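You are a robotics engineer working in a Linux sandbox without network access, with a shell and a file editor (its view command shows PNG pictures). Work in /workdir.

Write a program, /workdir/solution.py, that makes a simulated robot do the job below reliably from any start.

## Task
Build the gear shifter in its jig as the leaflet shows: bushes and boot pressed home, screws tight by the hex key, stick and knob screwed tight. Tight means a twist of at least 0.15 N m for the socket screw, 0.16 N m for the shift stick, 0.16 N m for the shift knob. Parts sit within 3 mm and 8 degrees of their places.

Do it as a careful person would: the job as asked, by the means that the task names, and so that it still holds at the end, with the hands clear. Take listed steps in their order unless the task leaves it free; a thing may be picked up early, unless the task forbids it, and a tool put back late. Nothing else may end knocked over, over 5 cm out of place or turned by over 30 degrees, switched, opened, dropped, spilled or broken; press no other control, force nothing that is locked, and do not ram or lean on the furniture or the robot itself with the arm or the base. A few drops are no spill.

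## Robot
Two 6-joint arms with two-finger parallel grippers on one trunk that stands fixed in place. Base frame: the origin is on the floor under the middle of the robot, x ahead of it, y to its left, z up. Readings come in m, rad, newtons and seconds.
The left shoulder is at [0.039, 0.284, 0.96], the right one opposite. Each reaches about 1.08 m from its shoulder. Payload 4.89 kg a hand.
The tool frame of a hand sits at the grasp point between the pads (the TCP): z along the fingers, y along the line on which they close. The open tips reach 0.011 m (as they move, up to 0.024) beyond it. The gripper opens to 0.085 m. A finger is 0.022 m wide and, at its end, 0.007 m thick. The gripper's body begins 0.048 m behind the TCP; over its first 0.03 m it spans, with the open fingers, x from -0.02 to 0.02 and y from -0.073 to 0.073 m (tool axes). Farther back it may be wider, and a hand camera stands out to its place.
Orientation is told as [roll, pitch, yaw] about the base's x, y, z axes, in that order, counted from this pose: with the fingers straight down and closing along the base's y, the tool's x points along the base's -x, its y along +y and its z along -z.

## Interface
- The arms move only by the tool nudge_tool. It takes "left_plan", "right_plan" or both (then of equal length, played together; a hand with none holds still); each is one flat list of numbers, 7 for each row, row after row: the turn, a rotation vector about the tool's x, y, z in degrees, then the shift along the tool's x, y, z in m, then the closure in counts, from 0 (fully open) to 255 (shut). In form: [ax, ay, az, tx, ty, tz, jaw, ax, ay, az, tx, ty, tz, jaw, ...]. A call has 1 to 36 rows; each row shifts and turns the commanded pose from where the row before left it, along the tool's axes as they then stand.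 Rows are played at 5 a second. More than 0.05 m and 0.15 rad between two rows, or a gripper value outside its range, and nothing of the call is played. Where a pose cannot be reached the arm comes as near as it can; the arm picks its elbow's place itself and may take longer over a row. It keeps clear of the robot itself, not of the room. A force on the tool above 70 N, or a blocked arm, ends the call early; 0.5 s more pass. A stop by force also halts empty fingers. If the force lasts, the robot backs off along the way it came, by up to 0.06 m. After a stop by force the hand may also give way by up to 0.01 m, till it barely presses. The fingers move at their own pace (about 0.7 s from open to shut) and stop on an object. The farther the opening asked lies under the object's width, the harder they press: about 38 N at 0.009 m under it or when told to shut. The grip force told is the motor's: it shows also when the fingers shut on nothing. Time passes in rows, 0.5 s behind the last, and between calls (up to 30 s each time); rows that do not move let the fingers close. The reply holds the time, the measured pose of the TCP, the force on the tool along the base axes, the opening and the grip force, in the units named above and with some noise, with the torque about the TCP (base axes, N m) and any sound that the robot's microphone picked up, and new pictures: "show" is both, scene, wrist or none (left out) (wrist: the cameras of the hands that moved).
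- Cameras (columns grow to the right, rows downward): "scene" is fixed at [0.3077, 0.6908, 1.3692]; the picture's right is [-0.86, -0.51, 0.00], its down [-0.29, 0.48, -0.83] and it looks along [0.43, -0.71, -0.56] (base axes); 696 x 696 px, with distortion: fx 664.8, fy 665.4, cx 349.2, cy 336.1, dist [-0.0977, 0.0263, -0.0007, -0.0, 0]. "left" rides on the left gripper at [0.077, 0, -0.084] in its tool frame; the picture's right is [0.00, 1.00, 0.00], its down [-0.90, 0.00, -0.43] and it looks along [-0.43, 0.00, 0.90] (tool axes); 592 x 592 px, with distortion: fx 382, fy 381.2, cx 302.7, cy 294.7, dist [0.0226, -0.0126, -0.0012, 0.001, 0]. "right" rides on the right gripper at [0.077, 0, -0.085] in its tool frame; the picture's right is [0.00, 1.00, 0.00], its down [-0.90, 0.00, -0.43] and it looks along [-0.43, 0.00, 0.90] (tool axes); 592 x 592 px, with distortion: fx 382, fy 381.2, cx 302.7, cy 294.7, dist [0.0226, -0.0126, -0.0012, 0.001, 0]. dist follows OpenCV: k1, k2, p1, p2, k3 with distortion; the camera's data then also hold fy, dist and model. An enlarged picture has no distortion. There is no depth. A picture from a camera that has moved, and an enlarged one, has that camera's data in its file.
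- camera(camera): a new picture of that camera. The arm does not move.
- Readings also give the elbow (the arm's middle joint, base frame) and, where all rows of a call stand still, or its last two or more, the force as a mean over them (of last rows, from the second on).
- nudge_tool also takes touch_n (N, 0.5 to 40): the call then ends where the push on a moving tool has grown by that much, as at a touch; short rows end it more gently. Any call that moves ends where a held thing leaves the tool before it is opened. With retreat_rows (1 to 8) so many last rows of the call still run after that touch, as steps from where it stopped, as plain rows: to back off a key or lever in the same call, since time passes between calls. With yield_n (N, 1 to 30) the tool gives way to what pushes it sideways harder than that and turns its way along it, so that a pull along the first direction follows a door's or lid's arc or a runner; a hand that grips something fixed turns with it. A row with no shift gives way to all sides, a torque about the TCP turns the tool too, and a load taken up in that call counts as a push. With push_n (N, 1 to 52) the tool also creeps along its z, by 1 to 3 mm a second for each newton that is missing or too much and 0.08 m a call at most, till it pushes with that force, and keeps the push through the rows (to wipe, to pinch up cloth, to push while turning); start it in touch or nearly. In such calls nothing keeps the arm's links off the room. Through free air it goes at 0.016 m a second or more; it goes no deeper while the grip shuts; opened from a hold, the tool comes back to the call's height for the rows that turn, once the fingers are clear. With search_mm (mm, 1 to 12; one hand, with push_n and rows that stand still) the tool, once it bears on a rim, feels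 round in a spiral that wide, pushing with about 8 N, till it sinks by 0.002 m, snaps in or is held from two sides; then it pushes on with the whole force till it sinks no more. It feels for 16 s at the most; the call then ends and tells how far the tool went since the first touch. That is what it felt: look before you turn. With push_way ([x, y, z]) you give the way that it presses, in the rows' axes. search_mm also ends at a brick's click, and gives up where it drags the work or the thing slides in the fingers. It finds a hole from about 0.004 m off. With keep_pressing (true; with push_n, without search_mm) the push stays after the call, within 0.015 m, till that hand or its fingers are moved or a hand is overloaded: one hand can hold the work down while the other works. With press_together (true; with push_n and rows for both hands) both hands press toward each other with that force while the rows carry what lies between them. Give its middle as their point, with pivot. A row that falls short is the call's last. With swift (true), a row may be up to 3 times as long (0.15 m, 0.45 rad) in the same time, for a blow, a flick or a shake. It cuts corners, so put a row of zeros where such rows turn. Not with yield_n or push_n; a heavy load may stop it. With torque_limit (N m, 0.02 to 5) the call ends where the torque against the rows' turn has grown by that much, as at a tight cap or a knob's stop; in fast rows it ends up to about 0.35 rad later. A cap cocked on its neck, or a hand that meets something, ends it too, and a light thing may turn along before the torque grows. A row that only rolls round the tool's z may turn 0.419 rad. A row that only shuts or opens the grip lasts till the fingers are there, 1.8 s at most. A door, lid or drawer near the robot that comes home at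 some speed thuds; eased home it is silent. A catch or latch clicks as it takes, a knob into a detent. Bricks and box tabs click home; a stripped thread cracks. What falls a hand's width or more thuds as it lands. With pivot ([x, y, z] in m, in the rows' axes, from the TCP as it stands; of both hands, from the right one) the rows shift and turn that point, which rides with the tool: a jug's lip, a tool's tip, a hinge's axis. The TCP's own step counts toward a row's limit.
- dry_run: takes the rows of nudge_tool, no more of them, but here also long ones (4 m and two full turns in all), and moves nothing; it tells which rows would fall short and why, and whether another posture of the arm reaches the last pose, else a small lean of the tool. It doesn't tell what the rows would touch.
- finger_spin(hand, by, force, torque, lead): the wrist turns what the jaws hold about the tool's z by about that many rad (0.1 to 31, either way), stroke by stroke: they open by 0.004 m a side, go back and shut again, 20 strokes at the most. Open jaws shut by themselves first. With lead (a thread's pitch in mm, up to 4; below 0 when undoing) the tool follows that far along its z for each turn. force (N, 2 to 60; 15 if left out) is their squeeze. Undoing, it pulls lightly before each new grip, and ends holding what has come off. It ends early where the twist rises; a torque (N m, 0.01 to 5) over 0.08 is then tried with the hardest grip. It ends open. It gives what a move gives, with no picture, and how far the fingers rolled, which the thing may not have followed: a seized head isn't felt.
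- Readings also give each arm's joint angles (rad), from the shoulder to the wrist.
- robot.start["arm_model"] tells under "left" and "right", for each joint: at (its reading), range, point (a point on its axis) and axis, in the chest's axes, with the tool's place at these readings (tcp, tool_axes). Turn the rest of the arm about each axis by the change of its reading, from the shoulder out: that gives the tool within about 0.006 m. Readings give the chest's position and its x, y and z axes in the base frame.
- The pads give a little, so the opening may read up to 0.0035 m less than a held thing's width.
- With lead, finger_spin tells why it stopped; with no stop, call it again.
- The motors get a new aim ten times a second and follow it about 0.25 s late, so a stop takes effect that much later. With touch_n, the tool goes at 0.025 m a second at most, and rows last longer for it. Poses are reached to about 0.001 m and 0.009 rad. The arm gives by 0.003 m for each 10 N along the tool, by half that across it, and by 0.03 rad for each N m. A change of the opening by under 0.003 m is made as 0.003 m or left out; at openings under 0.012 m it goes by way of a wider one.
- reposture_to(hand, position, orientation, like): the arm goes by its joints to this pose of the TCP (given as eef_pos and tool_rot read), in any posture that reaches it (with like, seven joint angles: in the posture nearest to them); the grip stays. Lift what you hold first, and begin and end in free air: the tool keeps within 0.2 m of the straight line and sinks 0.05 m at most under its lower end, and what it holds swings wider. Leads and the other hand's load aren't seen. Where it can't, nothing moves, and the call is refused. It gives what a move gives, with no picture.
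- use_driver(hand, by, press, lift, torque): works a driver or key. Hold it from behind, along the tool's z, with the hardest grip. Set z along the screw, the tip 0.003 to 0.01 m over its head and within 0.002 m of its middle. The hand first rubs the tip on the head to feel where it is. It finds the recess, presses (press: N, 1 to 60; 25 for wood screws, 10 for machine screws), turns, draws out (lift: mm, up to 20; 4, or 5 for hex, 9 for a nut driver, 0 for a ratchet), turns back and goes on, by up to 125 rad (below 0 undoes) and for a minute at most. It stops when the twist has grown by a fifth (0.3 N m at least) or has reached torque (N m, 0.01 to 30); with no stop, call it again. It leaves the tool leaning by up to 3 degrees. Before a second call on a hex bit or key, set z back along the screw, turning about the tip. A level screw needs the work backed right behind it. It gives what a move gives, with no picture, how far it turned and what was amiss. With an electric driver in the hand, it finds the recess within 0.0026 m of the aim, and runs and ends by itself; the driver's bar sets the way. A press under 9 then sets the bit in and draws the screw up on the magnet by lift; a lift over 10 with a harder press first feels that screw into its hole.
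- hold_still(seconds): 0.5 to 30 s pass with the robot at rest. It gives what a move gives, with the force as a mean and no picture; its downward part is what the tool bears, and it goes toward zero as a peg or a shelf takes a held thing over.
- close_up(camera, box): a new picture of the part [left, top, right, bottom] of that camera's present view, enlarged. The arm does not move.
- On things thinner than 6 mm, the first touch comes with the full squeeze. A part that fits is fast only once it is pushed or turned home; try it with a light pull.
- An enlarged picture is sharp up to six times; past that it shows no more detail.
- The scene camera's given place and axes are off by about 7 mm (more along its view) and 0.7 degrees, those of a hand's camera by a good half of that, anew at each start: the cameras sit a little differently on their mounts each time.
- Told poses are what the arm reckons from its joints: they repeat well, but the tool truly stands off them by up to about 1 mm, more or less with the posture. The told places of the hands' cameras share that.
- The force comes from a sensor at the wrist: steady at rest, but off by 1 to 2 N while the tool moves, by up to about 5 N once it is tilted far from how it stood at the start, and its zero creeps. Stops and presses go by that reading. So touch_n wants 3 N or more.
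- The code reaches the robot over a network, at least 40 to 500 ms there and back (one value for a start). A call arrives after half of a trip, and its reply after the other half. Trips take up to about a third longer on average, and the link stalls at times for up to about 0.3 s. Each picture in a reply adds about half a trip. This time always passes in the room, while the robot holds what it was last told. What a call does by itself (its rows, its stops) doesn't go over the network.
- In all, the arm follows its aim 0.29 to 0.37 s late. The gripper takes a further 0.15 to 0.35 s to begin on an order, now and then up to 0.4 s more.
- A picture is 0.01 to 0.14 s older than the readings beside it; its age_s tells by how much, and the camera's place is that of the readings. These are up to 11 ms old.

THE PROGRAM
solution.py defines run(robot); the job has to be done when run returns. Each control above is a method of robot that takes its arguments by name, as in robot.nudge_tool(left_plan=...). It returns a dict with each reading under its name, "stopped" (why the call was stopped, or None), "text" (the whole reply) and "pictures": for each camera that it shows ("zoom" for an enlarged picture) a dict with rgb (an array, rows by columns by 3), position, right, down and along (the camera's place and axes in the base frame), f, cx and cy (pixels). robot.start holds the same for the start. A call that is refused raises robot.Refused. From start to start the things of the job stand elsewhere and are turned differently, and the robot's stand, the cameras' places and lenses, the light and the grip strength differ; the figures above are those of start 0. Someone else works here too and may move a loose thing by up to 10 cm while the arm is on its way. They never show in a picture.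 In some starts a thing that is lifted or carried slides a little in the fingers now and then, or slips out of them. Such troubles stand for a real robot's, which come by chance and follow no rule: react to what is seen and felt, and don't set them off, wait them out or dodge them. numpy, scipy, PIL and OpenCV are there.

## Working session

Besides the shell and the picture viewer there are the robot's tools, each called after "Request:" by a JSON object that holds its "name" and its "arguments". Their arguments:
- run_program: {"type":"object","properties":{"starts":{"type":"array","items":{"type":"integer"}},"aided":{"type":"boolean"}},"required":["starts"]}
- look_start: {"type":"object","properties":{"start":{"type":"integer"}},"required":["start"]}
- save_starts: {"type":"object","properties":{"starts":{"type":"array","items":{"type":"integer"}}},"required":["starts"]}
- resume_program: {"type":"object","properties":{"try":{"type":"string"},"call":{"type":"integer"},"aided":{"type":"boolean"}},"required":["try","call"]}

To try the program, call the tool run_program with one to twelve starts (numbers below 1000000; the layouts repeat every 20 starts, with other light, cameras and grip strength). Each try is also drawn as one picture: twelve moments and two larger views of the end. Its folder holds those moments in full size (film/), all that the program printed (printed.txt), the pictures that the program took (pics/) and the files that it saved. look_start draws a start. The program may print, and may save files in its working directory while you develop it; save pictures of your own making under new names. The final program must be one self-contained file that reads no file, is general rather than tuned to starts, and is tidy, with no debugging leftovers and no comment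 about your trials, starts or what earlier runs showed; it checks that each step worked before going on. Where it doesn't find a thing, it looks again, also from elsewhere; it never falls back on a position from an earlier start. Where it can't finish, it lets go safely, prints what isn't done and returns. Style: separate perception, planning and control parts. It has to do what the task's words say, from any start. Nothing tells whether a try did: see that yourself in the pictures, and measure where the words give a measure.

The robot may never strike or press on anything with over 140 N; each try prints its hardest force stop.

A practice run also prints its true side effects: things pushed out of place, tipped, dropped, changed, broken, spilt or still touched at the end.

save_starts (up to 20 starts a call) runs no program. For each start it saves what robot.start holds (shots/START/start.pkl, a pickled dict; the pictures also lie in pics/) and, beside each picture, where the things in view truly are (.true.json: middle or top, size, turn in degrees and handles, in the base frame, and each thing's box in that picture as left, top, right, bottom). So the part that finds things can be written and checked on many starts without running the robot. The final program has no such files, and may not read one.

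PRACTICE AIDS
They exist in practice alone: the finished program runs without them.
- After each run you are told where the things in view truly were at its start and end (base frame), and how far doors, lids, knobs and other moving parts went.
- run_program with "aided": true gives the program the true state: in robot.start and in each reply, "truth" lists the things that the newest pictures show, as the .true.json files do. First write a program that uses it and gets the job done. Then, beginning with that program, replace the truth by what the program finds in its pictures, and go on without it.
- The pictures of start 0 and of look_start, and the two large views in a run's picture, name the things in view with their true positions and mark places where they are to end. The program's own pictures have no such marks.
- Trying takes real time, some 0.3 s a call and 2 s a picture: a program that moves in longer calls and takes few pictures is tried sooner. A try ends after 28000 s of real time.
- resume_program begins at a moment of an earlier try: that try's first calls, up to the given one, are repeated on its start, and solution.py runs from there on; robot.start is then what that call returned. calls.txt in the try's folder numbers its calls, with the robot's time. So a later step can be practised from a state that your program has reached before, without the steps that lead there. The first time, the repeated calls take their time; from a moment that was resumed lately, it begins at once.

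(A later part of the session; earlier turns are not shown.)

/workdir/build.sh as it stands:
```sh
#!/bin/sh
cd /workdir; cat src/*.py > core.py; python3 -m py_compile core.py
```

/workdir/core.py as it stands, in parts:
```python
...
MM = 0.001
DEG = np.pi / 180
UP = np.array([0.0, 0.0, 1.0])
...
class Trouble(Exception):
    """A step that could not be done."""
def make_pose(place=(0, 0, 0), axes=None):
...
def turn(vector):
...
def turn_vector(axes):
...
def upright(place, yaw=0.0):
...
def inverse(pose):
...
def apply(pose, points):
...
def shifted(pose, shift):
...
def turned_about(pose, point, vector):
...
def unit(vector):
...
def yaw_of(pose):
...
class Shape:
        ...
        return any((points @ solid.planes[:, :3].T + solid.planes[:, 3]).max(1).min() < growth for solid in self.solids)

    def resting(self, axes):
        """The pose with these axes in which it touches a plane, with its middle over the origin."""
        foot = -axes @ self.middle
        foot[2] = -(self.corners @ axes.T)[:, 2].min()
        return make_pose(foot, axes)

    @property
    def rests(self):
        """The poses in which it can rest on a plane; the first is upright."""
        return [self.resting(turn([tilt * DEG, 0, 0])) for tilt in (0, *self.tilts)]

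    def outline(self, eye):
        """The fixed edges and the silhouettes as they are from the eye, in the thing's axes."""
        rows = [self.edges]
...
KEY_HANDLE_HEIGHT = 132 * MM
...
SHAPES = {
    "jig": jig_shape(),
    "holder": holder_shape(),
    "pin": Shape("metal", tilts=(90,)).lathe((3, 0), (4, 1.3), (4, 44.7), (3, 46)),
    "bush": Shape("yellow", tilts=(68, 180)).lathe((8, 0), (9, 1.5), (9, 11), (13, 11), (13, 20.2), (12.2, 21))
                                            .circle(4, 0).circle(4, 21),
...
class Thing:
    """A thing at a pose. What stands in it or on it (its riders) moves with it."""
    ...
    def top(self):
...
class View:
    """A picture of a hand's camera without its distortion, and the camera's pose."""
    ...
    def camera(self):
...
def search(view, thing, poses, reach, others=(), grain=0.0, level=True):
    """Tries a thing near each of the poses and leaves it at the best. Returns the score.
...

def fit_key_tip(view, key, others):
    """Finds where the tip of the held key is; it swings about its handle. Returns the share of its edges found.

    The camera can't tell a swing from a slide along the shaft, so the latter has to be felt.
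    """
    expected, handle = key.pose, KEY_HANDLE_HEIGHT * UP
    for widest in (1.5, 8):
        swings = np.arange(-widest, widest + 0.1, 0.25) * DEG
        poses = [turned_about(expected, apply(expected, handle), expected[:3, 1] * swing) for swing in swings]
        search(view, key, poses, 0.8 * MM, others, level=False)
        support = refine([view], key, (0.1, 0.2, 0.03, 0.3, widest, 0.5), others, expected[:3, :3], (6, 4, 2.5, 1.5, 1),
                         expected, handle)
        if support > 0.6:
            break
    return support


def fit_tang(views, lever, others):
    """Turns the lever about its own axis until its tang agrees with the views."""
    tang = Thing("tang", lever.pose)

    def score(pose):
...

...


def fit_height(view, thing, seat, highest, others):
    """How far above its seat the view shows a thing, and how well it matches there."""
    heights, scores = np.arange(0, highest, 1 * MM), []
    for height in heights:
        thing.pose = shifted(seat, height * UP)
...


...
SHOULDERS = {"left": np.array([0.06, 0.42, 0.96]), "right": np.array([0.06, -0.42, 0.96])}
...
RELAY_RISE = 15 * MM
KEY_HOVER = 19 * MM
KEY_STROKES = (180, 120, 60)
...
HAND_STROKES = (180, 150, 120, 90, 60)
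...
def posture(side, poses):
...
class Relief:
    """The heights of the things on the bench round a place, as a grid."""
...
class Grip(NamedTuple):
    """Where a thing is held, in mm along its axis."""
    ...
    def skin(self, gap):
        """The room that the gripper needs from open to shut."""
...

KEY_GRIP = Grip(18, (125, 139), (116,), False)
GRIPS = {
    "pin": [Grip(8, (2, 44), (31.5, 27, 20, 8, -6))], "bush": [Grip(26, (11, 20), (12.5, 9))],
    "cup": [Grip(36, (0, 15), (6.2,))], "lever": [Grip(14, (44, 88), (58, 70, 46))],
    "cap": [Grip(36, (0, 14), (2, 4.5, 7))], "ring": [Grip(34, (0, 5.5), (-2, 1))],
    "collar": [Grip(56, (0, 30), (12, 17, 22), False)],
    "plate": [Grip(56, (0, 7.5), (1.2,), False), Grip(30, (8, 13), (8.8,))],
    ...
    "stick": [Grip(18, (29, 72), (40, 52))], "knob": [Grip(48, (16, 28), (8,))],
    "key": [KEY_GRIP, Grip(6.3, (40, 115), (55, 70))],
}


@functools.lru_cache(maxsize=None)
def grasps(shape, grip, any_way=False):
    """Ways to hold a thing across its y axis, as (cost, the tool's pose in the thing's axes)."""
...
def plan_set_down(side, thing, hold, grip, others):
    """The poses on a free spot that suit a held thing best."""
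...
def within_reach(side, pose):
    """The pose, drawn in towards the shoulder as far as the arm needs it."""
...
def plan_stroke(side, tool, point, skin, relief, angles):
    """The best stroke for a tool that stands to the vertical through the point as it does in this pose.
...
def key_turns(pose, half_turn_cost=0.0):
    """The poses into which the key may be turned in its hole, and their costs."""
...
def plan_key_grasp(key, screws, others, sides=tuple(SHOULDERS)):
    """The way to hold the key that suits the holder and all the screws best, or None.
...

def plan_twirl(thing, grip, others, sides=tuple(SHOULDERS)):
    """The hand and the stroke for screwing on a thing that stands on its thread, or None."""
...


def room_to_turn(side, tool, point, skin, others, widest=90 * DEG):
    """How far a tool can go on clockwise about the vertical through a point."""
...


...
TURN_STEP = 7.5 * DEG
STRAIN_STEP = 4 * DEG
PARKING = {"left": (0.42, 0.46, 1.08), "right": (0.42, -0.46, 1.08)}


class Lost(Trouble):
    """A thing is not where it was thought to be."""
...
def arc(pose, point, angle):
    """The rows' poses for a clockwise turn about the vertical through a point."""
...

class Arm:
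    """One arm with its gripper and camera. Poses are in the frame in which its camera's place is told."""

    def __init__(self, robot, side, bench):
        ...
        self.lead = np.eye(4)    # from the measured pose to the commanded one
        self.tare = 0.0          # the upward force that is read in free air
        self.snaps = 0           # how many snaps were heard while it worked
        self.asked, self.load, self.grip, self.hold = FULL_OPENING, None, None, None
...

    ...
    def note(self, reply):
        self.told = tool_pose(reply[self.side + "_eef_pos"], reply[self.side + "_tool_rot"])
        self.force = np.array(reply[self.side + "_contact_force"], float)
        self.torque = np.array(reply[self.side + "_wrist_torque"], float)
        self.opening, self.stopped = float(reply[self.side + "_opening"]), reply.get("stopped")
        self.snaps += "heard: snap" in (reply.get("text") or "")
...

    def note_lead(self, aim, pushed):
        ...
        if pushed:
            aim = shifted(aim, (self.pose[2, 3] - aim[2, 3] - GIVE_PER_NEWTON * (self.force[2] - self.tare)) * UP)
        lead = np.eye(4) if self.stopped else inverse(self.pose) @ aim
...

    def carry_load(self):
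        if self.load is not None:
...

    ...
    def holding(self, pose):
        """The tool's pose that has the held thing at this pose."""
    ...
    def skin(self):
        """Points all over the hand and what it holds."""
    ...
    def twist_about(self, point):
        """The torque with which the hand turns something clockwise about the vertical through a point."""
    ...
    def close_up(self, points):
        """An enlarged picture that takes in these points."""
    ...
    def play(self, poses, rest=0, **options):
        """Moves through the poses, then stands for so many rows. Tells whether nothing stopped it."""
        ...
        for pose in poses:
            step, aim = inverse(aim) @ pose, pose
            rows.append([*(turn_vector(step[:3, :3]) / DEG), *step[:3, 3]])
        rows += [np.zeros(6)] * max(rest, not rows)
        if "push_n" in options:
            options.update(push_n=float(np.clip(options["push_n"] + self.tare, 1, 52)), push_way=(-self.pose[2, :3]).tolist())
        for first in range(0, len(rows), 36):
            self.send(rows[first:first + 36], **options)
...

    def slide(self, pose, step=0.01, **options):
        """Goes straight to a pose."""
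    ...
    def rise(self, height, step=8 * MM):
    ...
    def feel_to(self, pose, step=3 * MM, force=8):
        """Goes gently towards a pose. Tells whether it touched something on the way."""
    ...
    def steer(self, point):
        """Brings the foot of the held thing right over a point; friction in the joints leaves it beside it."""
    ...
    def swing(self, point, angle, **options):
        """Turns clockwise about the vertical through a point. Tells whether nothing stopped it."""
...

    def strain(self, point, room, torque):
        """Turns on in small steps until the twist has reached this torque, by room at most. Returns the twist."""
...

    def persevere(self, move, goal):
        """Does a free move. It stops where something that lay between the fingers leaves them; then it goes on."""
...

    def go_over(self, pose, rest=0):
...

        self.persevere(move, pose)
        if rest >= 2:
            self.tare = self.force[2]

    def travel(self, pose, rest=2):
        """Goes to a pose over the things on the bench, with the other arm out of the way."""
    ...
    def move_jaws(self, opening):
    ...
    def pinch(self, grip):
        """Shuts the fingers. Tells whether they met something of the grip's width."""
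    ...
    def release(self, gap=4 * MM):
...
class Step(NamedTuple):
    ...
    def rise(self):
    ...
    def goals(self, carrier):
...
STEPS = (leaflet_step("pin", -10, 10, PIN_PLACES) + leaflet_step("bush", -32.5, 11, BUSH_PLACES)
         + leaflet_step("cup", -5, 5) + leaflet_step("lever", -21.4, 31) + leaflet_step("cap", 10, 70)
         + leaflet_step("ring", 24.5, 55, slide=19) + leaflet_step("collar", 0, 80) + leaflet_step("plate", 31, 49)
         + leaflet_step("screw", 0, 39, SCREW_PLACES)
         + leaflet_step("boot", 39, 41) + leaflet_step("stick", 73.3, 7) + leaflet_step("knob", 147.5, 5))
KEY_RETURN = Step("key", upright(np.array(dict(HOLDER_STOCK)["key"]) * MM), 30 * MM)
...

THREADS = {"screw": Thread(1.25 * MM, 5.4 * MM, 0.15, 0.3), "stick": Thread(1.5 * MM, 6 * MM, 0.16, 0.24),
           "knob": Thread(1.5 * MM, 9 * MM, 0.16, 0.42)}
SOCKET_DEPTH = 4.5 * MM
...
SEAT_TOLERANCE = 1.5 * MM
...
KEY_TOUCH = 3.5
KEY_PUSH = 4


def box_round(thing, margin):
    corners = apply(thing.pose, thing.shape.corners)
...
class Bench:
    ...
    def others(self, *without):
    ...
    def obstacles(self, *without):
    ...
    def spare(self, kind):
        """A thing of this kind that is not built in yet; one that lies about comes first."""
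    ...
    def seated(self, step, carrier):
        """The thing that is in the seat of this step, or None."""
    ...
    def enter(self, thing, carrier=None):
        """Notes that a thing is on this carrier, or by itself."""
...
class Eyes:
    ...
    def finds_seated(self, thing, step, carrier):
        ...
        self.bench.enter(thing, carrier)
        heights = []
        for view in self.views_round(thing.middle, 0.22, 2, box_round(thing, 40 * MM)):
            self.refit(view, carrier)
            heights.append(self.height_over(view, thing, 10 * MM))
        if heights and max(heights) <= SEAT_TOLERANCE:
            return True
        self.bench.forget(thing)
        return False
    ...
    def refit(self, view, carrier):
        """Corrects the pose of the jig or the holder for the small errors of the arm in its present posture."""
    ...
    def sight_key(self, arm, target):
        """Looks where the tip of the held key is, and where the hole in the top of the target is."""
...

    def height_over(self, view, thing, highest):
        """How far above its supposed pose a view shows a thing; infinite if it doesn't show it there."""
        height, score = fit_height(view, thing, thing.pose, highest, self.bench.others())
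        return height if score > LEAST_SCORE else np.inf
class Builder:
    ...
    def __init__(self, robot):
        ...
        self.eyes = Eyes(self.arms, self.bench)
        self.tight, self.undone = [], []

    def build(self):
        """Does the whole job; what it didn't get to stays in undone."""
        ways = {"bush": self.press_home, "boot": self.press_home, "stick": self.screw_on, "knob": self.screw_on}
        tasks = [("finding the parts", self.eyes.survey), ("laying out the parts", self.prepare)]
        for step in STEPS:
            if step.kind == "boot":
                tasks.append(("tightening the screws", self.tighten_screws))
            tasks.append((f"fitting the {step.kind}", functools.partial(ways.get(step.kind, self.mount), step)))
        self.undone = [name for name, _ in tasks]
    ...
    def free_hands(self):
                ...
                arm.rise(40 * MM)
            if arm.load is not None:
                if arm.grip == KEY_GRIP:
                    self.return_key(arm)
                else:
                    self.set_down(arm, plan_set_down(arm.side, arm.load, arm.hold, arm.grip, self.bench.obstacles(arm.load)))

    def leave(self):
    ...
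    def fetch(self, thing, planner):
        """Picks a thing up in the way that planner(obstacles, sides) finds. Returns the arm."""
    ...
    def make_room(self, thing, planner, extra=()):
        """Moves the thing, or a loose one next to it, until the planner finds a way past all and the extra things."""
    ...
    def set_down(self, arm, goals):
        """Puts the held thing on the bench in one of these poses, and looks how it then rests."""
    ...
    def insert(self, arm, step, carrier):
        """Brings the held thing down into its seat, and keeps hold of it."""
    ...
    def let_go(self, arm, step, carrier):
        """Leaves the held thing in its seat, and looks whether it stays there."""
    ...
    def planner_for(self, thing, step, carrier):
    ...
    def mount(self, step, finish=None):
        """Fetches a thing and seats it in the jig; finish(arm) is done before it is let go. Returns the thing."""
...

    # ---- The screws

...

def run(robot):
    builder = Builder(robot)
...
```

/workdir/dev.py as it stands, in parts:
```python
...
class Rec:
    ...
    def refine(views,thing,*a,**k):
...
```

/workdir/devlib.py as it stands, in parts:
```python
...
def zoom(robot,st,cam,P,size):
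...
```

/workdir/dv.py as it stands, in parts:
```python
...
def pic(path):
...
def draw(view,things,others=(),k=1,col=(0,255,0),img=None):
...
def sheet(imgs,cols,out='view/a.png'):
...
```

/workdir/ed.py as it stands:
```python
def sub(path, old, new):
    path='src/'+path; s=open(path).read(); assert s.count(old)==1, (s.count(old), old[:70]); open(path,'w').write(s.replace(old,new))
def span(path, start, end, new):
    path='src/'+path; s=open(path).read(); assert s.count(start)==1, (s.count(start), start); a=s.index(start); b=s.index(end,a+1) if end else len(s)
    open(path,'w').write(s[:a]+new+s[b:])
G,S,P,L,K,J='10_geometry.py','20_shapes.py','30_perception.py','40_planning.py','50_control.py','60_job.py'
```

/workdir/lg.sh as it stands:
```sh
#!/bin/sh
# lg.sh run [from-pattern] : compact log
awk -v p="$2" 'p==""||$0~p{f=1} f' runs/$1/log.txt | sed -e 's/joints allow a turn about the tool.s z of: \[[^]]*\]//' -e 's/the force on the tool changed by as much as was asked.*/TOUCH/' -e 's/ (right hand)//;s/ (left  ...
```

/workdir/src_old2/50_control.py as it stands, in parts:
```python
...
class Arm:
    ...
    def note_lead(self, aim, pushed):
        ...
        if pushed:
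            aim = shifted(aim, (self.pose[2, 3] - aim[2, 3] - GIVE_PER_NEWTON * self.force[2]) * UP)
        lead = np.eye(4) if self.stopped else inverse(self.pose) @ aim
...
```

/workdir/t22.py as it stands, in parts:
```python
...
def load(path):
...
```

```bash
cd /workdir && cp -r src src_bak_ctx7 && cat > e1.py <<'EOF'
from ed import *
# ---- control
sub(K,'''STRAIN_STEP = 4 * DEG
''','''STRAIN_STEP = 4 * DEG
EASY_TWIST = 0.08
''')
sub(K,'''class Arm:
    """One arm with its gripper and camera.''','''def rows_to(start, end):
    """The rows that lead from one pose to the next: one, unless the step is too long for that."""
    step = inverse(start) @ end
    angle, shift = turn_vector(step[:3, :3]), step[:3, 3]
    count = int(max(np.linalg.norm(angle) / 0.145, np.linalg.norm(shift) / 0.048)) + 1
    return [[*(angle / count / DEG), *(shift / count @ turn(angle * done / count))] for done in range(count)]


class Zero:
    """What a wrist's sensor reads in free air. That creeps, and changes with the way the tool points."""

    def __init__(self):
        self.samples = [(None, -UP, np.zeros(6))] * 2

    def note(self, load, axis, wrench):
        self.samples.append((load, axis, wrench))

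    def at(self, axis):
        loads, axes, wrenches = map(np.array, zip(*self.samples))
        alike = loads[1:] == loads[:-1]
        steps, changes = np.diff(axes, axis=0)[alike], np.diff(wrenches, axis=0)[alike]
        slopes = np.linalg.solve(steps.T @ steps + 0.01 * np.eye(3), steps.T @ changes)
        return (wrenches + (axis - axes) @ slopes)[-1 - alike[-1]:].mean(0)


class Arm:
    """One arm with its gripper and camera.''')
sub(K,'''        self.tare = 0.0          # the upward force that is read in free air
''','''        self.zero = Zero()
''')
sub(K,'''        self.force = np.array(reply[self.side + "_contact_force"], float)
        self.torque = np.array(reply[self.side + "_wrist_torque"], float)
''','''        self.wrench = np.append(reply[self.side + "_contact_force"], reply[self.side + "_wrist_torque"])
        self.force, self.torque = np.split(self.wrench - self.zero.at(self.told[:3, 2]), 2)
''')
sub(K,'GIVE_PER_NEWTON * (self.force[2] - self.tare)) * UP)','GIVE_PER_NEWTON * self.force[2]) * UP)')
sub(K,'''    def carry_load(self):''','''    def note_zero(self):
        """To be called where the hand rests in free air."""
        self.zero.note(self.load, self.told[:3, 2], self.wrench)

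    def carry_load(self):''')
sub(K,'''            step, aim = inverse(aim) @ pose, pose
            rows.append([*(turn_vector(step[:3, :3]) / DEG), *step[:3, 3]])
''','''            rows += rows_to(aim, pose)
            aim = pose
''')
sub(K,'''            options.update(push_n=float(np.clip(options["push_n"] + self.tare, 1, 52)), push_way=(-self.pose[2, :3]).tolist())
''','''            reading = options["push_n"] + self.zero.at(self.told[:3, 2])[2]
            options.update(push_n=float(np.clip(reading, 1, 52)), push_way=(-self.pose[2, :3]).tolist())
''')
span(K,'    def strain(self, point, room, torque):','    def persevere(','''    def wind(self, point, angle, push, torque):
        """Turns a thing clockwise about the vertical through a point: briskly while that is easy, else in
        small steps until the twist has reached the torque. Returns the angle turned and the highest twist.
        """
        first, turned, highest, twists = yaw_of(self.pose), 0.0, 0.0, [0.0] * 3
        for _ in range(int(angle / STRAIN_STEP) + 5):
            if len(twists) > 2 and max(twists[-2:]) < EASY_TWIST:
                self.swing(point, angle - turned, push_n=push, torque_limit=0.15)
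                twists = []
            else:
                self.play(arc(self.aim, point, STRAIN_STEP), rest=3)
            twists.append(self.twist_about(point))
            highest = max(highest, sum(twists[-2:]) / 2)
            turned = (first - yaw_of(self.pose) + 10 * DEG) % (2 * np.pi) - 10 * DEG
            if highest >= torque or turned > angle + (-STRAIN_STEP if twists[-1] < EASY_TWIST else STRAIN_STEP):
                break
        return turned, highest

    def unwind(self, point):
        """Turns back until the twist is off."""
        for _ in range(4):
            twist = self.twist_about(point)
            if abs(twist) < 0.04:
                break
            self.play(arc(self.aim, point, -0.1 * twist - np.sign(twist) * DEG), rest=2)

    def draw_out(self, point, depth):
        """Lifts a key out of its socket at a point. One that sticks would lift the work with it, so it is eased."""
        clear = self.pose[2, 3] + depth
        for wiggle in np.array([-2, 4, -6, 8, -4]) * DEG:
            self.unwind(point)
            if not self.feel_to(shifted(self.aim, (clear - self.aim[2, 3]) * UP), 1.2 * MM, 5 + max(self.force[2], 0)):
                return
            self.play(arc(shifted(self.pose, -1.5 * MM * UP), point, wiggle), rest=2)

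''')
sub(K,'''        if rest >= 2:
            self.tare = self.force[2]
''','''        if rest >= 2:
            self.note_zero()
''')
# ---- planning
sub(L,'KEY_HOVER = 19 * MM','KEY_HOVER = 26 * MM')
sub(L,'KEY_GRIP = Grip(18, (125, 139), (116,), False)','KEY_GRIP = Grip(18, (125, 139), (109,), False)')
sub(L,'''    "key": [KEY_GRIP, Grip(6.3, (40, 115), (55, 70))],
}
''','''    "key": [KEY_GRIP, Grip(6.3, (40, 115), (55, 70))],
}
TWIRL_GRIPS = {"screw": Grip(13, (45, 52.5), (46, 47.5, 49)), "stick": GRIPS["stick"][0], "knob": GRIPS["knob"][0]}
''')
span(L,'def plan_twirl(','def room_to_turn(','''class Twirl(NamedTuple):
    """A way to turn a thing by hand: the hand, the grip, the fingers' gap in mm, and the stroke."""
    cost: float
    side: str
    grip: Grip
    gap: float
    stroke: Stroke


def plan_twirl(thing, sinking, others):
    """The best way to turn a thing down its thread, with room for the hand when it has sunk by so much; or None."""
    grip, relief, pose = TWIRL_GRIPS[thing.kind], Relief(others, thing.middle), shifted(thing.pose, -sinking * UP)
    plans = []
    for side, gap, (cost, grasp) in itertools.product(SHOULDERS, (5, 3.5), grasps(thing.shape, grip)):
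        if grasp[2, 0] < 0.01 or thing.kind == "screw":
            stroke = plan_stroke(side, pose @ grasp, thing.middle, grip.skin(gap), relief, HAND_STROKES)
            stroke = stroke._replace(start=shifted(stroke.start, sinking * UP))
            plans.append(Twirl(stroke.cost + cost + 0.8 * (gap < 5), side, grip, gap, stroke))
    best = min(plans, key=lambda plan: plan.cost)
    return best if np.isfinite(best.cost) else None


''')
EOF
python e1.py && ./build.sh && cat t12.py && python - <<'EOF'
import core as C, numpy as np
for lowest in (109,112,116):
    g=C.Grip(18,(125,139),(lowest,),False)
    print(lowest,[(round(np.degrees(np.arcsin(x[2,0]))),round(c,2)) for c,x in C.grasps(C.SHAPES['key'],g)])
print([(round(np.degrees(np.arcsin(x[2,0]))),round(c,2)) for c,x in C.grasps(C.SHAPES['screw'],C.TWIRL_GRIPS['screw'])])
EOF
```

```text
# offline planner check on all layouts
from dv import *
import sys
def layout(s):
    fn=f'/tmp/layout{s}.pkl'
    if not os.path.exists(fn):
        T=truth(s); st=pickle.load(open(f'shots/{s}/start.pkl','rb'))
        views=[View(st['pictures'][c],Optics()) for c in('left','right')]
        L=detect_leaflet(views); out=[('leaflet',L.pose)] if L else []
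        sv=[View(st['pictures']['scene'],Optics())]
        f=sorted(detect(views,'jig',[])+detect(sv,'jig',[]),key=lambda x:-x[0]); out.append(('jig',f[0][1].pose))
        a=np.array(T['ring'][0]['centre']); b=np.array(T['stick'][0]['centre'])
        d=b-a; yaw=np.arctan2(d[1],d[0])-np.arctan2(108,-85)
        P=upright((0,0,0),yaw); P[:3,3]=a-apply(P,np.array([12.5,-48,0])*MM); P[2,3]=BENCH_HEIGHT+0.034
        out.append(('holder',P))
        for k in LOOSE_KINDS:
            t=T[k][0]; c=np.array(t['centre'])
            if t.get('tilt',0)>30:
                R=turn(UP*np.radians(t.get('yaw',t.get('turn',0))))@turn([0,np.radians(t['tilt']),0]); out.append((k,make_pose(c-R@SHAPES[k].middle,R))); print(t)
            else: out.append((k,upright((c[0],c[1],BENCH_HEIGHT),np.radians(t.get('yaw',t.get('turn',0))))))
        pickle.dump(out,open(fn,'wb'))
    b=Bench()
    for k,p in pickle.load(open(fn,'rb')):
        t=new_thing(k,p); b.enter(t)
        if k in('jig','holder'): setattr(b,k,t)
    return b
if __name__=='__main__':
  for s in map(int,sys.argv[1:]):
    b=layout(s); out=[]; t0=time.time()
    for st in STEPS:
        if st.kind=='boot':
            key=b.spare('key'); p=plan_key_grasp(key,[t for t in b.jig.riders if t.kind=='screw'],b.obstacles(key))
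            out.append('KEY '+(('%s%.1f %s'%(p.side[0],p.cost,np.degrees(tool_angles(inverse(key.pose)@p.pick)).round()[1:])) if p else 'NONE'))
        th=b.spare(st.kind); goal=b.jig.pose@st.seat
        p=plan_transfer(th,st.goals(b.jig),st.rise,b.obstacles(th))
        if not p or p.cost>3.6: out.append(st.kind[:3]+' '+(('%s%.1f w%d'%(p.side[0],p.cost,p.grip.width)) if p else 'NONE'))
        if not p:
            b0=layout(s); t0_=b0.spare(st.kind); r=plan_relay(t0_,b0.obstacles(t0_)); out.append('[early relay %s]'%(r is not None))
        th.pose=goal; b.enter(th,b.jig)
        if st.kind in('stick','knob'):
            q=plan_twirl(th,GRIPS[st.kind][0],b.obstacles(th)); out.append('(%s)'%(('%s%d'%(q[0][0],q[1].angle/DEG)) if q else 'NONE'))
        if st.kind in('bush','ring','boot'):
            q=[plan_press(sd,th.top,0 if st.kind=='bush' else 17*MM,b.obstacles(th)) for sd in SHOULDERS]; out.append(st.kind[:2]+'(%d)'%sum(x is not None for x in q))
    print(s,'%.0fs'%(time.time()-t0),b.jig.pose[:2,3].round(2),' '.join(out),flush=True)
109 [(-60, np.float64(0.29)), (-54, np.float64(0.29)), (-48, np.float64(0.29)), (-42, np.float64(0.29)), (-36, np.float64(0.29)), (-30, np.float64(0.29)), (-24, np.float64(0.28)), (-18, np.float64(0.29)), (-12, np.float64(0.29)), (-6, np.float64(0.28)), (0, np.float64(0.37)), (6, np.float64(0.28)), (12, np.float64(0.29)), (18, np.float64(0.29)), (24, np.float64(0.28)), (30, np.float64(0.29)), (36, np.float64(0.29)), (42, np.float64(0.29)), (48, np.float64(0.29)), (54, np.float64(0.29)), (60, np.float64(0.29))]
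112 [(-60, np.float64(0.29)), (-54, np.float64(0.29)), (-48, np.float64(0.28)), (-42, np.float64(0.29)), (-36, np.float64(0.28)), (-30, np.float64(0.28)), (-24, np.float64(0.28)), (-18, np.float64(0.29)), (-12, np.float64(0.28)), (-6, np.float64(0.29)), (0, np.float64(0.37)), (6, np.float64(0.29)), (12, np.float64(0.28)), (18, np.float64(0.29)), (24, np.float64(0.28)), (30, np.float64(0.28)), (36, np.float64(0.28)), (42, np.float64(0.29)), (48, np.float64(0.28)), (54, np.float64(0.29)), (60, np.float64(0.29))]
116 [(-60, np.float64(0.29)), (-54, np.float64(0.29)), (-48, np.float64(0.29)), (-42, np.float64(0.29)), (-36, np.float64(0.29)), (-30, np.float64(0.29)), (-24, np.float64(0.29)), (-18, np.float64(0.29)), (-12, np.float64(0.29)), (-6, np.float64(0.28)), (0, np.float64(0.37)), (6, np.float64(0.28)), (12, np.float64(0.29)), (18, np.float64(0.29)), (24, np.float64(0.29)), (30, np.float64(0.29)), (36, np.float64(0.29)), (42, np.float64(0.29)), (48, np.float64(0.29)), (54, np.float64(0.29)), (60, np.float64(0.29))]
[(-60, np.float64(0.73)), (-60, np.float64(1.17)), (-60, np.float64(1.91)), (-54, np.float64(0.71)), (-54, np.float64(1.17)), (-54, np.float64(2.0)), (-48, np.float64(0.71)), (-48, np.float64(1.21)), (-48, np.float64(2.0)), (-42, np.float64(0.71)), (-42, np.float64(1.21)), (-42, np.float64(2.0)), (-36, np.float64(0.71)), (-36, np.float64(1.17)), (-36, np.float64(2.0)), (-30, np.float64(0.73)), (-30, np.float64(1.17)), (-30, np.float64(1.91)), (-24, np.float64(0.75)), (-24, np.float64(1.21)), (-24, np.float64(1.83)), (-18, np.float64(0.8)), (-18, np.float64(1.34)), (-18, np.float64(1.83)), (-12, np.float64(0.75)), (-12, np.float64(1.29)), (-12, np.float64(1.91)), (-6, np.float64(0.67)), (-6, np.float64(1.17)), (-6, np.float64(1.83)), (0, np.float64(0.69)), (0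, np.float64(1.21)), (0, np.float64(1.7)), (6, np.float64(0.67)), (6, np.float64(1.17)), (6, np.float64(1.83)), (12, np.float64(0.75)), (12, np.float64(1.29)), (12, np.float64(1.91)), (18, np.float64(0.8)), (18, np.float64(1.34)), (18, np.float64(1.83)), (24, np.float64(0.75)), (24, np.float64(1.21)), (24, np.float64(1.83)), (30, np.float64(0.73)), (30, np.float64(1.17)), (30, np.float64(1.91)), (36, np.float64(0.71)), (36, np.float64(1.17)), (36, np.float64(2.0)), (42, np.float64(0.71)), (42, np.float64(1.21)), (42, np.float64(2.0)), (48, np.float64(0.71)), (48, np.float64(1.21)), (48, np.float64(2.0)), (54, np.float64(0.71)), (54, np.float64(1.17)), (54, np.float64(2.0)), (60, np.float64(0.73)), (60, np.float64(1.17)), (60, np.float64(1.91))]
```

```bash
cd /workdir && cat > e2.py <<'EOF'
from ed import *
sub(K,'''            if highest >= torque or turned > angle + (-STRAIN_STEP if twists[-1] < EASY_TWIST else STRAIN_STEP):
                break
''','''            room = angle - turned + (-STRAIN_STEP if twists[-1] < EASY_TWIST else STRAIN_STEP)
            if highest >= torque or room < 0 or len(twists) > 12:
                break
''')
span(J,'''    @property
    def angle(self):''','THREADS = {','''    def angle(self, length):
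        return 2 * np.pi * length / self.pitch

    def left(self, thing, seat):
        """How far a thing that began at this seat has yet to go."""
        return thing.local[2, 3] - seat[2, 3] + self.travel

    def run_down(self, thing, seat, angle):
        """Notes that a thing was turned on by an angle."""
        thing.local = shifted(thing.local, -min(self.pitch * angle / (2 * np.pi), self.left(thing, seat)) * UP)


''')
sub(J,'''KEY_PUSH = 4
''','''KEY_PUSH = 4
KEY_PLAY = 3 * DEG
KEY_SHARE = 0.7 * MM    # the last stretch of a screw's thread, which is left to the key
''')
sub(J,'''        ways = {"bush": self.press_home, "boot": self.press_home, "stick": self.screw_on, "knob": self.screw_on}
        tasks = [("finding the parts", self.eyes.survey), ("laying out the parts", self.prepare)]
        for step in STEPS:
            if step.kind == "boot":
                tasks.append(("tightening the screws", self.tighten_screws))
''','''        ways = {"bush": self.press_home, "screw": self.run_in, "boot": self.press_home,
                "stick": self.screw_on, "knob": self.screw_on}
        tasks = [("finding the parts", self.eyes.survey), ("laying out the parts", self.prepare)]
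        screws = [step for step in STEPS if step.kind == "screw"]
        for step in STEPS:
            if step.kind == "boot":
                tasks += [("tightening a screw", functools.partial(self.tighten, screws[i:])) for i in range(len(screws))]
                tasks.append(("putting the key back", self.stow_key))
''')
sub(J,'self.tight, self.undone = [], []','self.undone = []')
sub(J,'''            if arm.load is not None:
                if arm.grip == KEY_GRIP:
                    self.return_key(arm)
                else:
                    self.set_down(arm, plan_set_down(arm.side, arm.load, arm.hold, arm.grip, self.bench.obstacles(arm.load)))
''','''            if arm.load is not None and arm.grip == KEY_GRIP:
                self.return_key(arm)
            if arm.load is not None:
                self.set_down(arm, plan_set_down(arm.side, arm.load, arm.hold, arm.grip, self.bench.obstacles(arm.load)))
''')
sub(J,'''            heights.append(self.height_over(view, thing, 10 * MM))
        if heights and max(heights) <= SEAT_TOLERANCE:
            return True
''','''            heights.append(self.height_over(view, thing, 10 * MM, -travel))
        if heights and max(heights) <= SEAT_TOLERANCE:
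            thing.pose = shifted(thing.pose, min(np.mean(heights), 0) * UP)
            return True
''')
sub(J,'''        heights = []
        for view in self.views_round''','''        heights, travel = [], THREADS[thing.kind].travel if thing.kind in THREADS and carrier is self.bench.jig else 0.0
        for view in self.views_round''')
sub(J,'''    def height_over(self, view, thing, highest):''','''    def height_over(self, view, thing, highest, lowest=0.0):''')
sub(J,'fit_height(view, thing, thing.pose, highest, self.bench.others())','fit_height(view, thing, lowest, highest, self.bench.others())')
sub(P,'''def fit_height(view, thing, seat, highest, others):
    """How far above its seat the view shows a thing, and how well it matches there."""
    heights, scores = np.arange(0, highest, 1 * MM), []
''','''def fit_height(view, thing, lowest, highest, others):
    """How far above its supposed pose the view shows a thing, and how well it matches there."""
    seat, heights, scores = thing.pose, np.arange(round(lowest / MM), highest / MM) * MM, []
''')
span(J,'    # ---- The screws','def run(robot):','''    # ---- Turning by hand

    def twirl(self, thing, step, angle, torque):
        """Turns a thing down its thread, stroke by stroke, by this angle or until the twist has reached the torque.

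        Returns the arm and the highest twist.
        """
        thread, highest, stalls = THREADS[thing.kind], 0.0, 0
        sinking = min(thread.left(thing, step.seat), angle / thread.angle(1.0))
        plan = plan_twirl(thing, sinking, self.bench.obstacles(thing))
        if plan is None:
            raise Trouble(f"the {thing.kind} is out of the fingers' reach")
        arm, grasp = self.arms[plan.side], inverse(thing.pose) @ plan.stroke.start
        opening = arm.asked = (plan.grip.width + 2 * plan.gap) * MM
        clear = thing.shape.height - min(plan.grip.lowest) * MM + 18 * MM
        arm.travel(within_reach(arm.side, shifted(plan.stroke.start, 55 * MM * UP)))
        self.eyes.refit(arm.close_up(box_round(thing, 40 * MM)), self.bench.jig)
        arm.travel(within_reach(arm.side, shifted(thing.pose @ grasp, clear * UP)), rest=0)
        arm.feel_to(thing.pose @ grasp, 4 * MM)
        while True:
            if not arm.pinch(plan.grip):
                arm.move_jaws(opening)
                raise Lost(thing, "can't be gripped on its thread")
            turned, twist = arm.wind(thing.middle, min(plan.stroke.angle, angle), 3, torque)
            arm.move_jaws(opening)
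            thread.run_down(thing, step.seat, turned)
            angle, highest, stalls = angle - max(turned, 20 * DEG), max(highest, twist), stalls + (twist > thread.needed)
            if twist >= torque or stalls == 3 or angle < 20 * DEG:
                arm.rise(clear)
                return arm, highest
            arm.play(arc(turned_about(thing.pose @ grasp, thing.middle, -UP * turned), thing.middle, -turned))

    def run_in(self, step):
        """Puts a screw in and runs it down by hand, short of its seat."""
        screw, thread = self.mount(step), THREADS["screw"]
        for _ in range(3):
            angle = thread.angle(thread.left(screw, step.seat) - KEY_SHARE)
            if angle < np.pi:
                break
            arm, _ = self.twirl(screw, step, angle, EASY_TWIST)
            view = arm.close_up(box_round(screw, 30 * MM))
            self.eyes.refit(view, self.bench.jig)
            height = self.eyes.height_over(view, screw, thread.travel - thread.left(screw, step.seat) + 1 * MM)
            if SEAT_TOLERANCE + 1 * MM < height < np.inf:
                screw.pose = shifted(screw.pose, height * UP)

    def screw_on(self, step):
        """Sets a thing on its thread and turns it until it is tight."""
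        def catch_thread(arm):
            axis = arm.load.pose[:3, 3]
            room = room_to_turn(arm.side, arm.pose, axis, arm.grip.skin(4), self.bench.obstacles(arm.load))
            arm.swing(axis, room, push_n=4, torque_limit=0.12)

        thing, thread = self.mount(step, catch_thread), THREADS[step.kind]
        _, twist = self.twirl(thing, step, thread.angle(2 * thread.travel), thread.torque)
        if twist <= thread.needed or thread.left(thing, step.seat) > thread.travel / 2:
            raise Trouble(f"the {thing.kind} doesn't get tight on its seat")

    # ---- The key

    def hand_with(self, thing):
        return next((arm for arm in self.arms.values() if arm.load is thing), None)

    def dip_key(self, arm, target, yaw, aside, deepest):
        """Looks, then lets the key down on the target, so far beside its middle, until it touches.

        Returns how far below the target's top the tip then is.
        """
        arm.travel(arm.holding(upright(target.top + KEY_HOVER * UP, yaw)))
        self.eyes.sight_key(arm, target)
        spot = upright(target.top, yaw) @ make_pose((0, aside, 0))
        arm.slide(arm.holding(shifted(spot, 13 * MM * UP)), 5 * MM)
        if not arm.feel_to(arm.holding(shifted(spot, 2 * MM * UP)), 1.5 * MM, KEY_TOUCH):
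            arm.steer(spot[:3, 3])
            arm.feel_to(shifted(arm.aim, -(deepest + 2 * MM) * UP), 1.2 * MM, KEY_TOUCH)
        return target.top[2] - arm.load.pose[2, 3]

    def gauge_key(self, arm, target, yaw):
        """Touches the rim of the target's hole, which tells how far the key sticks out. Tells whether that worked."""
        for _ in range(4):
            depth = self.dip_key(arm, target, yaw, 4.8 * MM, 4 * MM)
            arm.hold = arm.hold @ make_pose(depth * UP)
            if abs(depth) < 2.5 * MM:
                return True
        return False

    def ready_key(self, screws):
        """Has a hand hold the key well, over the first of these screws. Returns the arm and its stroke."""
        key, head = self.bench.spare("key"), screws[0].top
        for _ in range(3):
            arm = self.hand_with(key)
            if arm is None:
                self.stow_key()
                arm = self.fetch(key, lambda others, sides: plan_key_grasp(key, screws, others, sides))
            relief = Relief(self.bench.obstacles(key), head)
            stroke = plan_stroke(arm.side, arm.holding(upright(head)), head, arm.grip.skin(0), relief, KEY_STROKES)
            if np.isfinite(stroke.cost) and self.gauge_key(arm, screws[0], yaw_of(stroke.start @ arm.hold)):
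                if apply(inverse(arm.hold), arm.grip.skin(0))[:, 2].min() < (arm.grip.lowest[0] + 8) * MM:
                    return arm, stroke
            self.stow_key()
        raise Trouble("the key can't be brought to a screw")

    def tighten(self, steps):
        """Tightens the screw of the first of these steps; the key is held in a way that suits the others too."""
        screws, thread, trust = [self.bench.seated(step, self.bench.jig) for step in steps], THREADS["screw"], 0
        screw = screws[0]
        for _ in range(15):
            if trust <= 0:
                (arm, stroke), trust = self.ready_key(screws), 3
                yaw = yaw_of(stroke.start @ arm.hold)
            depth = self.dip_key(arm, screw, yaw, 0.0, SOCKET_DEPTH + 2.5 * MM)
            if depth > SOCKET_DEPTH / 2:
                arm.hold = arm.hold @ make_pose((depth - SOCKET_DEPTH) * UP)
            turned, twist = arm.wind(screw.top, stroke.angle + KEY_PLAY, KEY_PUSH, thread.torque) if depth > -1.2 * MM else (0, 0)
            entered = arm.load.pose[2, 3] < screw.top[2] - SOCKET_DEPTH / 2
            arm.draw_out(screw.top, SOCKET_DEPTH + 1 * MM)
            thread.run_down(screw, steps[0].seat, turned)
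            if entered and twist >= thread.torque:
                if thread.left(screw, steps[0].seat) > thread.travel / 2:
                    raise Trouble("a screw binds before it is home")
                return
            trust = trust - 1 if entered else 0
        raise Trouble("a screw doesn't get tight")

    def return_key(self, arm):
        """Tries to put the key, which is held by its handle, back into its hole in the holder."""
        key, holder = arm.load, self.bench.holder
        seat = holder.pose @ KEY_RETURN.seat
        bore, (goals, skews) = Thing("bore", seat), key_turns(seat, 10.0)
        costs = Relief(self.bench.obstacles(key), bore.top).costs(arm.side, arm.holding(goals), arm.grip.skin(3.5), 40 * MM)
        yaw = yaw_of(goals[(skews + (costs if np.isfinite(costs.min()) else 100 * posture(arm.side, arm.holding(goals)).stretch)).argmin()])
        for attempt in range(8):
            if attempt % 2 == 0:
                self.gauge_key(arm, bore, yaw)
            if self.dip_key(arm, bore, yaw, 0.0, 7 * MM) > 2.5 * MM:
                arm.feel_to(shifted(arm.aim, (seat[2, 3] - key.pose[2, 3] - 3 * MM) * UP), 2 * MM)
                if key.pose[2, 3] < seat[2, 3] + 8 * MM:
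                    arm.release()
                    key.pose = upright(seat[:3, 3], yaw)
                    self.bench.enter(key, holder)
                    arm.rise(45 * MM)
                    return

    def stow_key(self):
        """Stands the key in the holder, from the hand or from where it fell."""
        key, holder = self.bench.spare("key"), self.bench.holder
        if key.carrier is None:
            arm = self.hand_with(key)
            if arm is None:
                planner = self.planner_for(key, KEY_RETURN, holder)
                self.make_room(key, planner)
                arm = self.fetch(key, planner)
            if arm.grip == KEY_GRIP:
                self.return_key(arm)
            else:
                self.insert(arm, KEY_RETURN, holder)
                self.let_go(arm, KEY_RETURN, holder)
        if key.carrier is None:
            raise Trouble("the key doesn't go back into the holder")


''')
span(P,'def fit_key_tip(','def fit_tang(','''def fit_key_tip(view, key, others):
    """Finds where the tip of the held key is; it swings about its handle. Returns the share of its edges found.

    The camera can't tell a swing from a slide along the shaft, so the latter has to be felt.
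    """
    expected, eye, handle, fits = key.pose, view.camera[:3, 3], KEY_HANDLE_HEIGHT * UP, []
    pivot, shaft = apply(expected, handle), -expected[:3, 2]
    for reach in (1 * MM, 4 * MM, 10 * MM):
        search(view, key, [expected], reach, others, level=False)
        sight = unit(key.pose[:3, 3] - eye)
        tip = eye + sight * ((expected[:3, 3] - eye) @ shaft) / (sight @ shaft)
        key.pose = turned_about(expected, pivot, np.cross(shaft, unit(tip - pivot)))
        support = refine([view], key, (0.1, 0.2, 0.03, 0.6, 0.6, 0.5), others, expected[:3, :3], (6, 4, 2.5, 1.5, 1), pivot=handle)
        fits.append((support, key.pose))
    support, key.pose = max(fits, key=lambda fit: fit[0])
    return support


''')
EOF
python e2.py && ./build.sh && python -c "import core" && cat t22.py && W=200 ./lg.sh 020_start34 "saved s16" | grep -n -E "fit key|set_key|close_up" | head -80
```

```text
from dv import *
def load(path):
    job,n,extra=pickle.load(open(path,'rb'))
    for t in job.bench.obstacles(): t.shape=C.SHAPES[t.kind]
    for a in job.arms.values():
        if not hasattr(a,'optics'): a.optics=Optics(); a.optics.correction=a.correction
    return job
def V(job,run,*ns,side=None):
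    out=[]
    for n in ns:
        f=glob.glob(f'runs/{run}/pics/{n:03d}_*.png')[0]
        sd=side or ('left' if 'left' in f else 'right')
        out.append(View(pic(f),job.arms[sd].optics))
    return out
if __name__=='__main__':
    imgs=[]
    for run in ('014_start3','014_start7','014_start18'):
        job=load(f'runs/{run}/survey.pkl'); lv=job.bench.spare('lever'); print(fmt(lv.pose))
        for f in sorted(glob.glob(f'runs/{run}/pics/0[01][1-9]_[lr]*.png')): V(job,run,int(f.split('/')[-1][:3]))[0].hues
        zs=sorted(glob.glob(f'runs/{run}/pics/*zoom.png'))[10:13]; ns=[int(z.split('/')[-1][:3]) for z in zs]
        sd=[l.split()[-1] for l in open(f'runs/{run}/log.txt') if 'close_up' in l][10]
        views=V(job,run,*ns,side=sd); t0=time.time()
        lv.pose=shifted(upright(lv.pose[:3,3]),(0.007,-0.006,0))
        s=fit_resting(views,lv,job.bench.others()); print(run,'%.2f'%s,fmt(lv.pose),'%.1fs'%(time.time()-t0))
    run='014_start3'; job=load(f'runs/{run}/s11_screw.pkl'); b=job.bench
    b.forget(b.spare('screw'))
    for a in job.arms.values(): a.optics.near_edge=0.646
    for ns in ((293,295,298,300),(282,284),(304,306,309,311),(314,316,320,322)):
        views=V(job,run,*ns); t0=time.time()
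        f=detect(views,'screw',b.others(),True)
        print(ns,'%.1fs'%(time.time()-t0),[('%.2f'%s,(t.middle*1000).round(),round(tilt_of(t.pose)/DEG)) for s,t in f[:4]])
        if len(ns)==2:
            th=f[0][1]; s=fit_resting(views,th,b.others()); print('%.2f'%s,fmt(th.pose),th.middle)
            imgs+=[draw(v,[th],b.others(),k=3)[max(0,int(v.project(th.middle)[1]*3)-200):,max(0,int(v.project(th.middle)[0]*3)-200):][:400,:400] for v in views]
    sheet(imgs,2)
4: #273 close_up right
6: fit key 0.79 (780.3 -282.5 742.2 | -0.0 -0.6 -97.8) moved [-0.01 -0.26 -0.34]
13: #279 close_up right
14: fit key 0.71 (812.2 144.5 853.9 | -0.1 1.0 -119.6) moved [0.23 -0.01 -0.63]
19: #283 close_up right
20: fit key 0.78 (810.9 138.9 854.3 | 0.0 -0.7 -120.1) moved [-0.08 -0.04 0.55]
25: #287 close_up right
26: fit key 0.82 (811.7 139.4 854.4 | 0.4 -0.2 -149.9) moved [-0.06 -0.01 0.28]
33: > set_key depth 4.8 lean -35.5
38: #296 close_up right
39: fit key 0.79 (812.3 140.4 854.4 | -0.1 -0.1 -116.9) moved [-0.03 0.12 -0.5 ]
43: > set_key depth 4.5 lean -35.7
48: #302 close_up right
49: fit key 0.80 (811.9 140.2 854.3 | -0.0 -0.0 -117.0) moved [-0.02 -0.03 0.07]
53: > set_key depth 4.3 lean -36.0
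58: #308 close_up right
59: fit key 0.69 (813.1 141.6 854.4 | 0.1 0.6 -117.3) moved [-0.07 -0.05 0.43]
65: > set_key depth -3.7 lean -35.3
70: #316 close_up right
71: fit key 0.70 (812.3 141.6 854.2 | -0.1 0.2 -117.3) moved [-0.03 -0.06 0.5 ]
78: > set_key depth -4.6 lean -35.8
83: #325 close_up right
84: fit key 0.67 (811.6 140.0 852.1 | 0.0 -0.3 -120.1) moved [0.01 -0.08 0.48]
89: #329 close_up right
90: fit key 0.78 (812.9 142.3 853.2 | -0.0 1.0 -120.0) moved [0.05 0.08 -0.41]
95: #333 close_up right
96: fit key 0.84 (813.4 139.9 853.6 | 0.2 0.2 -159.7) moved [0.04 0.01 -0.47]
103: > set_key depth 4.8 lean -34.6
108: #342 close_up right
109: fit key 0.77 (812.2 140.6 853.1 | 0.1 -0.1 -117.4) moved [0.02 0.06 -0.61]
116: > set_key depth 4.8 lean -34.3
121: #351 close_up right
122: fit key 0.77 (812.0 140.8 853.8 | -0.0 -0.0 -117.1) moved [0.03 0.07 -0.49]
126: > set_key depth 4.1 lean -34.6
131: #357 close_up right
132: fit key 0.75 (812.2 140.4 853.5 | -0.1 0.1 -116.8) moved [0.08 -0.02 -0.2 ]
139: > set_key depth 4.1 lean -34.5
144: #366 close_up right
145: fit key 0.76 (811.9 140.9 852.8 | 0.1 0.0 -117.2) moved [0.1 -0.07 0.21]
149: > set_key depth 4.5 lean -34.4
154: #372 close_up right
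155: fit key 0.77 (811.6 141.3 853.0 | -0.2 0.0 -117.3) moved [0.09 0.02 -0.4 ]
159: > set_key depth 3.8 lean -34.4
164: #378 close_up right
165: fit key 0.76 (811.8 142.2 851.3 | -0.1 0.3 -116.8) moved [-0.01 0.04 -0.34]
169: > set_key depth 4.9 lean -33.9
174: #384 close_up right
175: fit key 0.76 (812.2 141.6 852.6 | -0.1 0.3 -116.7) moved [0.06 -0.05 0.14]
179: > set_key depth 5.0 lean -33.5
184: #390 close_up right
185: fit key 0.74 (811.4 140.1 852.6 | -0.2 -0.3 -117.2) moved [-0.02 0.06 -0.47]
190: > set_key depth 4.0 lean -33.5
195: #397 close_up right
196: fit key 0.75 (812.6 140.4 851.6 | 0.1 0.1 -116.9) moved [-0.01 0.07 -0.47]
201: > set_key depth 4.5 lean -33.8
206: #404 close_up right
207: fit key 0.76 (811.9 140.9 852.9 | 0.0 -0.1 -117.1) moved [0.02 -0.05 0.41]
211: > set_key depth 4.4 lean -33.8
216: #410 close_up right
217: fit key 0.76 (812.3 141.1 851.6 | -0.3 0.1 -116.9) moved [0. 0.03 0. ]
224: > set_key depth 4.9 lean -33.5
229: #419 close_up right
230: fit key 0.67 (814.6 141.4 851.9 | 0.6 0.8 -117.3) moved [-0.21 0.18 -0.35]
234: > set_key depth -4.8 lean -33.2
239: #425 close_up right
240: fit key 0.70 (812.1 141.0 850.6 | -0.2 -0.2 -117.2) moved [-0.03 -0.03 0.06]
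244: > set_key depth -5.1 lean -32.9
249: #431 close_up right
250: fit key 0.68 (812.5 139.9 850.5 | 0.1 -0.2 -120.3) moved [-0.01 -0.11 0.46]
255: #435 close_up right
256: fit key 0.71 (813.6 143.4 850.3 | -0.0 1.4 -119.8) moved [0.06 -0.01 -0.19]
261: #439 close_up right
262: fit key 0.81 (811.8 139.8 850.4 | 0.3 -0.4 -160.0) moved [-0.03 -0.01 0.48]
269: > set_key depth 4.9 lean -31.5
274: #448 close_up right
275: fit key 0.75 (811.1 141.8 850.5 | -0.5 0.1 -116.9) moved [-0.01 0.05 -0.57]
280: > set_key depth 4.0 lean -32.0
285: #455 close_up right
286: fit key 0.77 (811.9 141.1 850.9 | -0.0 -0.1 -116.9) moved [0.08 -0.01 -0.63]
290: > set_key depth 4.6 lean -31.6
```

```bash
cd /workdir && cat dv.py | head -60; cat > t40.py <<'EOF'
# offline test of fit_key_tip on logged pictures
from t22 import *
import re
def cases(run):
    L=open(f'runs/{run}/log.txt').read().split('\n'); n=0; out=[]; started=False
    zooms=sorted(glob.glob(f'runs/{run}/pics/*zoom.png')); k=-1; opening=18
    for i,l in enumerate(L):
        if 'saved s16' in l: started=True
        if re.match(r'\s+#\d+ close_up',l):
            k+=1
            if started and L[i+1].strip().startswith('fit key'):
                j=i+2 if L[i+2].strip().startswith('fit key') else i+1
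                m=[float(x) for x in re.findall(r'-?\d+\.\d+',L[j].split('moved')[0])]
                out.append((l.split()[0],l.split()[-1],zooms[k],m))
    return out
if __name__=='__main__':
    rng=np.random.default_rng(0); imgs=[]
    for run in sys.argv[1:]:
        job=load(f'runs/{run}/s16.pkl'); key=job.bench.spare('key'); job.bench.enter(key); others=job.bench.others()
        for name,side,f,m in cases(run)[1::3][:14]:
            v=View(pic(f),job.arms[side].optics,0.018)
            P0=make_pose(np.array(m[1:4])*MM,Rotation.from_euler('xyz',m[4:7],degrees=True).as_matrix())
            res=[]; t0=time.time()
            for trial in range(5):
                sw=rng.uniform(-1,1,3)*(1.2,2.5,0)*DEG*(trial>0)
                key.pose=turned_about(P0,apply(P0,KEY_HANDLE_HEIGHT*UP),P0[:3,:3]@sw)
                s=fit_key_tip(v,key,others); d=apply(inverse(P0),key.pose[:3,3])*1000
                res.append('%.2f(%.1f %.1f)'%(s,d[0],d[1]))
                if trial==0 and np.hypot(d[0],d[1])>0.7: imgs.append(draw(v,[key],others))
            print(run,name,'log %.2f'%m[0],' '.join(res),'%.1fs'%((time.time()-t0)/5))
    if imgs: sheet(imgs[:6],3)
EOF
python t40.py 020_start34 020_start38 020_start33
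```

```text
"""dev helpers for offline work"""
import json, pickle, glob, os, time
import numpy as np, cv2
from PIL import Image
import core as C
from core import *
def pic(path):
    path=path[:-4] if path.endswith('.png') else path
    d=json.load(open(path+'.json'))
    d={k:(np.array(v) if isinstance(v,list) else v) for k,v in d.items()}
    d['rgb']=np.array(Image.open(path+'.png').convert('RGB'))
    return d
def draw(view,things,others=(),k=1,col=(0,255,0),img=None):
    if img is None: img=cv2.resize(view.rgb,None,fx=k,fy=k,interpolation=cv2.INTER_CUBIC)
    fam=[t for x in things for t in x.family() if t.kind!='leaflet']
    if fam:
        p,_=visible_edges(view,fam,others)
        for u,v in (view.project(p)+0.5)*k-0.5:
            if 0<=u<img.shape[1]-1 and 0<=v<img.shape[0]-1: img[int(round(v)),int(round(u))]=col
    return img
def sheet(imgs,cols,out='view/a.png'):
    h=max(i.shape[0] for i in imgs); w=max(i.shape[1] for i in imgs)
    rows=(len(imgs)+cols-1)//cols
    S=np.zeros((rows*h,cols*w,3),np.uint8)
    for n,i in enumerate(imgs): S[n//cols*h:n//cols*h+i.shape[0],n%cols*w:n%cols*w+i.shape[1]]=i
    Image.fromarray(S).save(out)
def fmt(pose):
    r=Rotation.from_matrix(pose[:3,:3]).as_euler('xyz',degrees=True)
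    return '(%.1f %.1f %.1f | %.1f %.1f %.1f)'%(*(pose[:3,3]*1000),*r)
NAMES={'ball lever':'lever','blue pivot cap':'cap','brass thrust ring':'ring','dowel pin':'pin','dust boot':'boot','red collar':'collar','retainer plate':'plate','shift stick':'stick','socket screw':'screw','white pivot cup':'cup','yellow mount bush':'bush','shift knob':'knob'}
def truth(s):
    seen={}
    for c in ('scene','left','right'):
        for t in json.load(open(f'shots/{s}/pics/000_{c}.true.json'))['things']:
            seen[(t['name'],tuple(t['centre']))]=t
    out={}
    for t in seen.values(): out.setdefault(NAMES.get(t['name'],t['name']),[]).append(t)
    return outTraceback (most recent call last):
  File "/workdir/t40.py", line 18, in <module>
    for run in sys.argv[1:]:
               ^^^
NameError: name 'sys' is not defined. Did you forget to import 'sys'?
```

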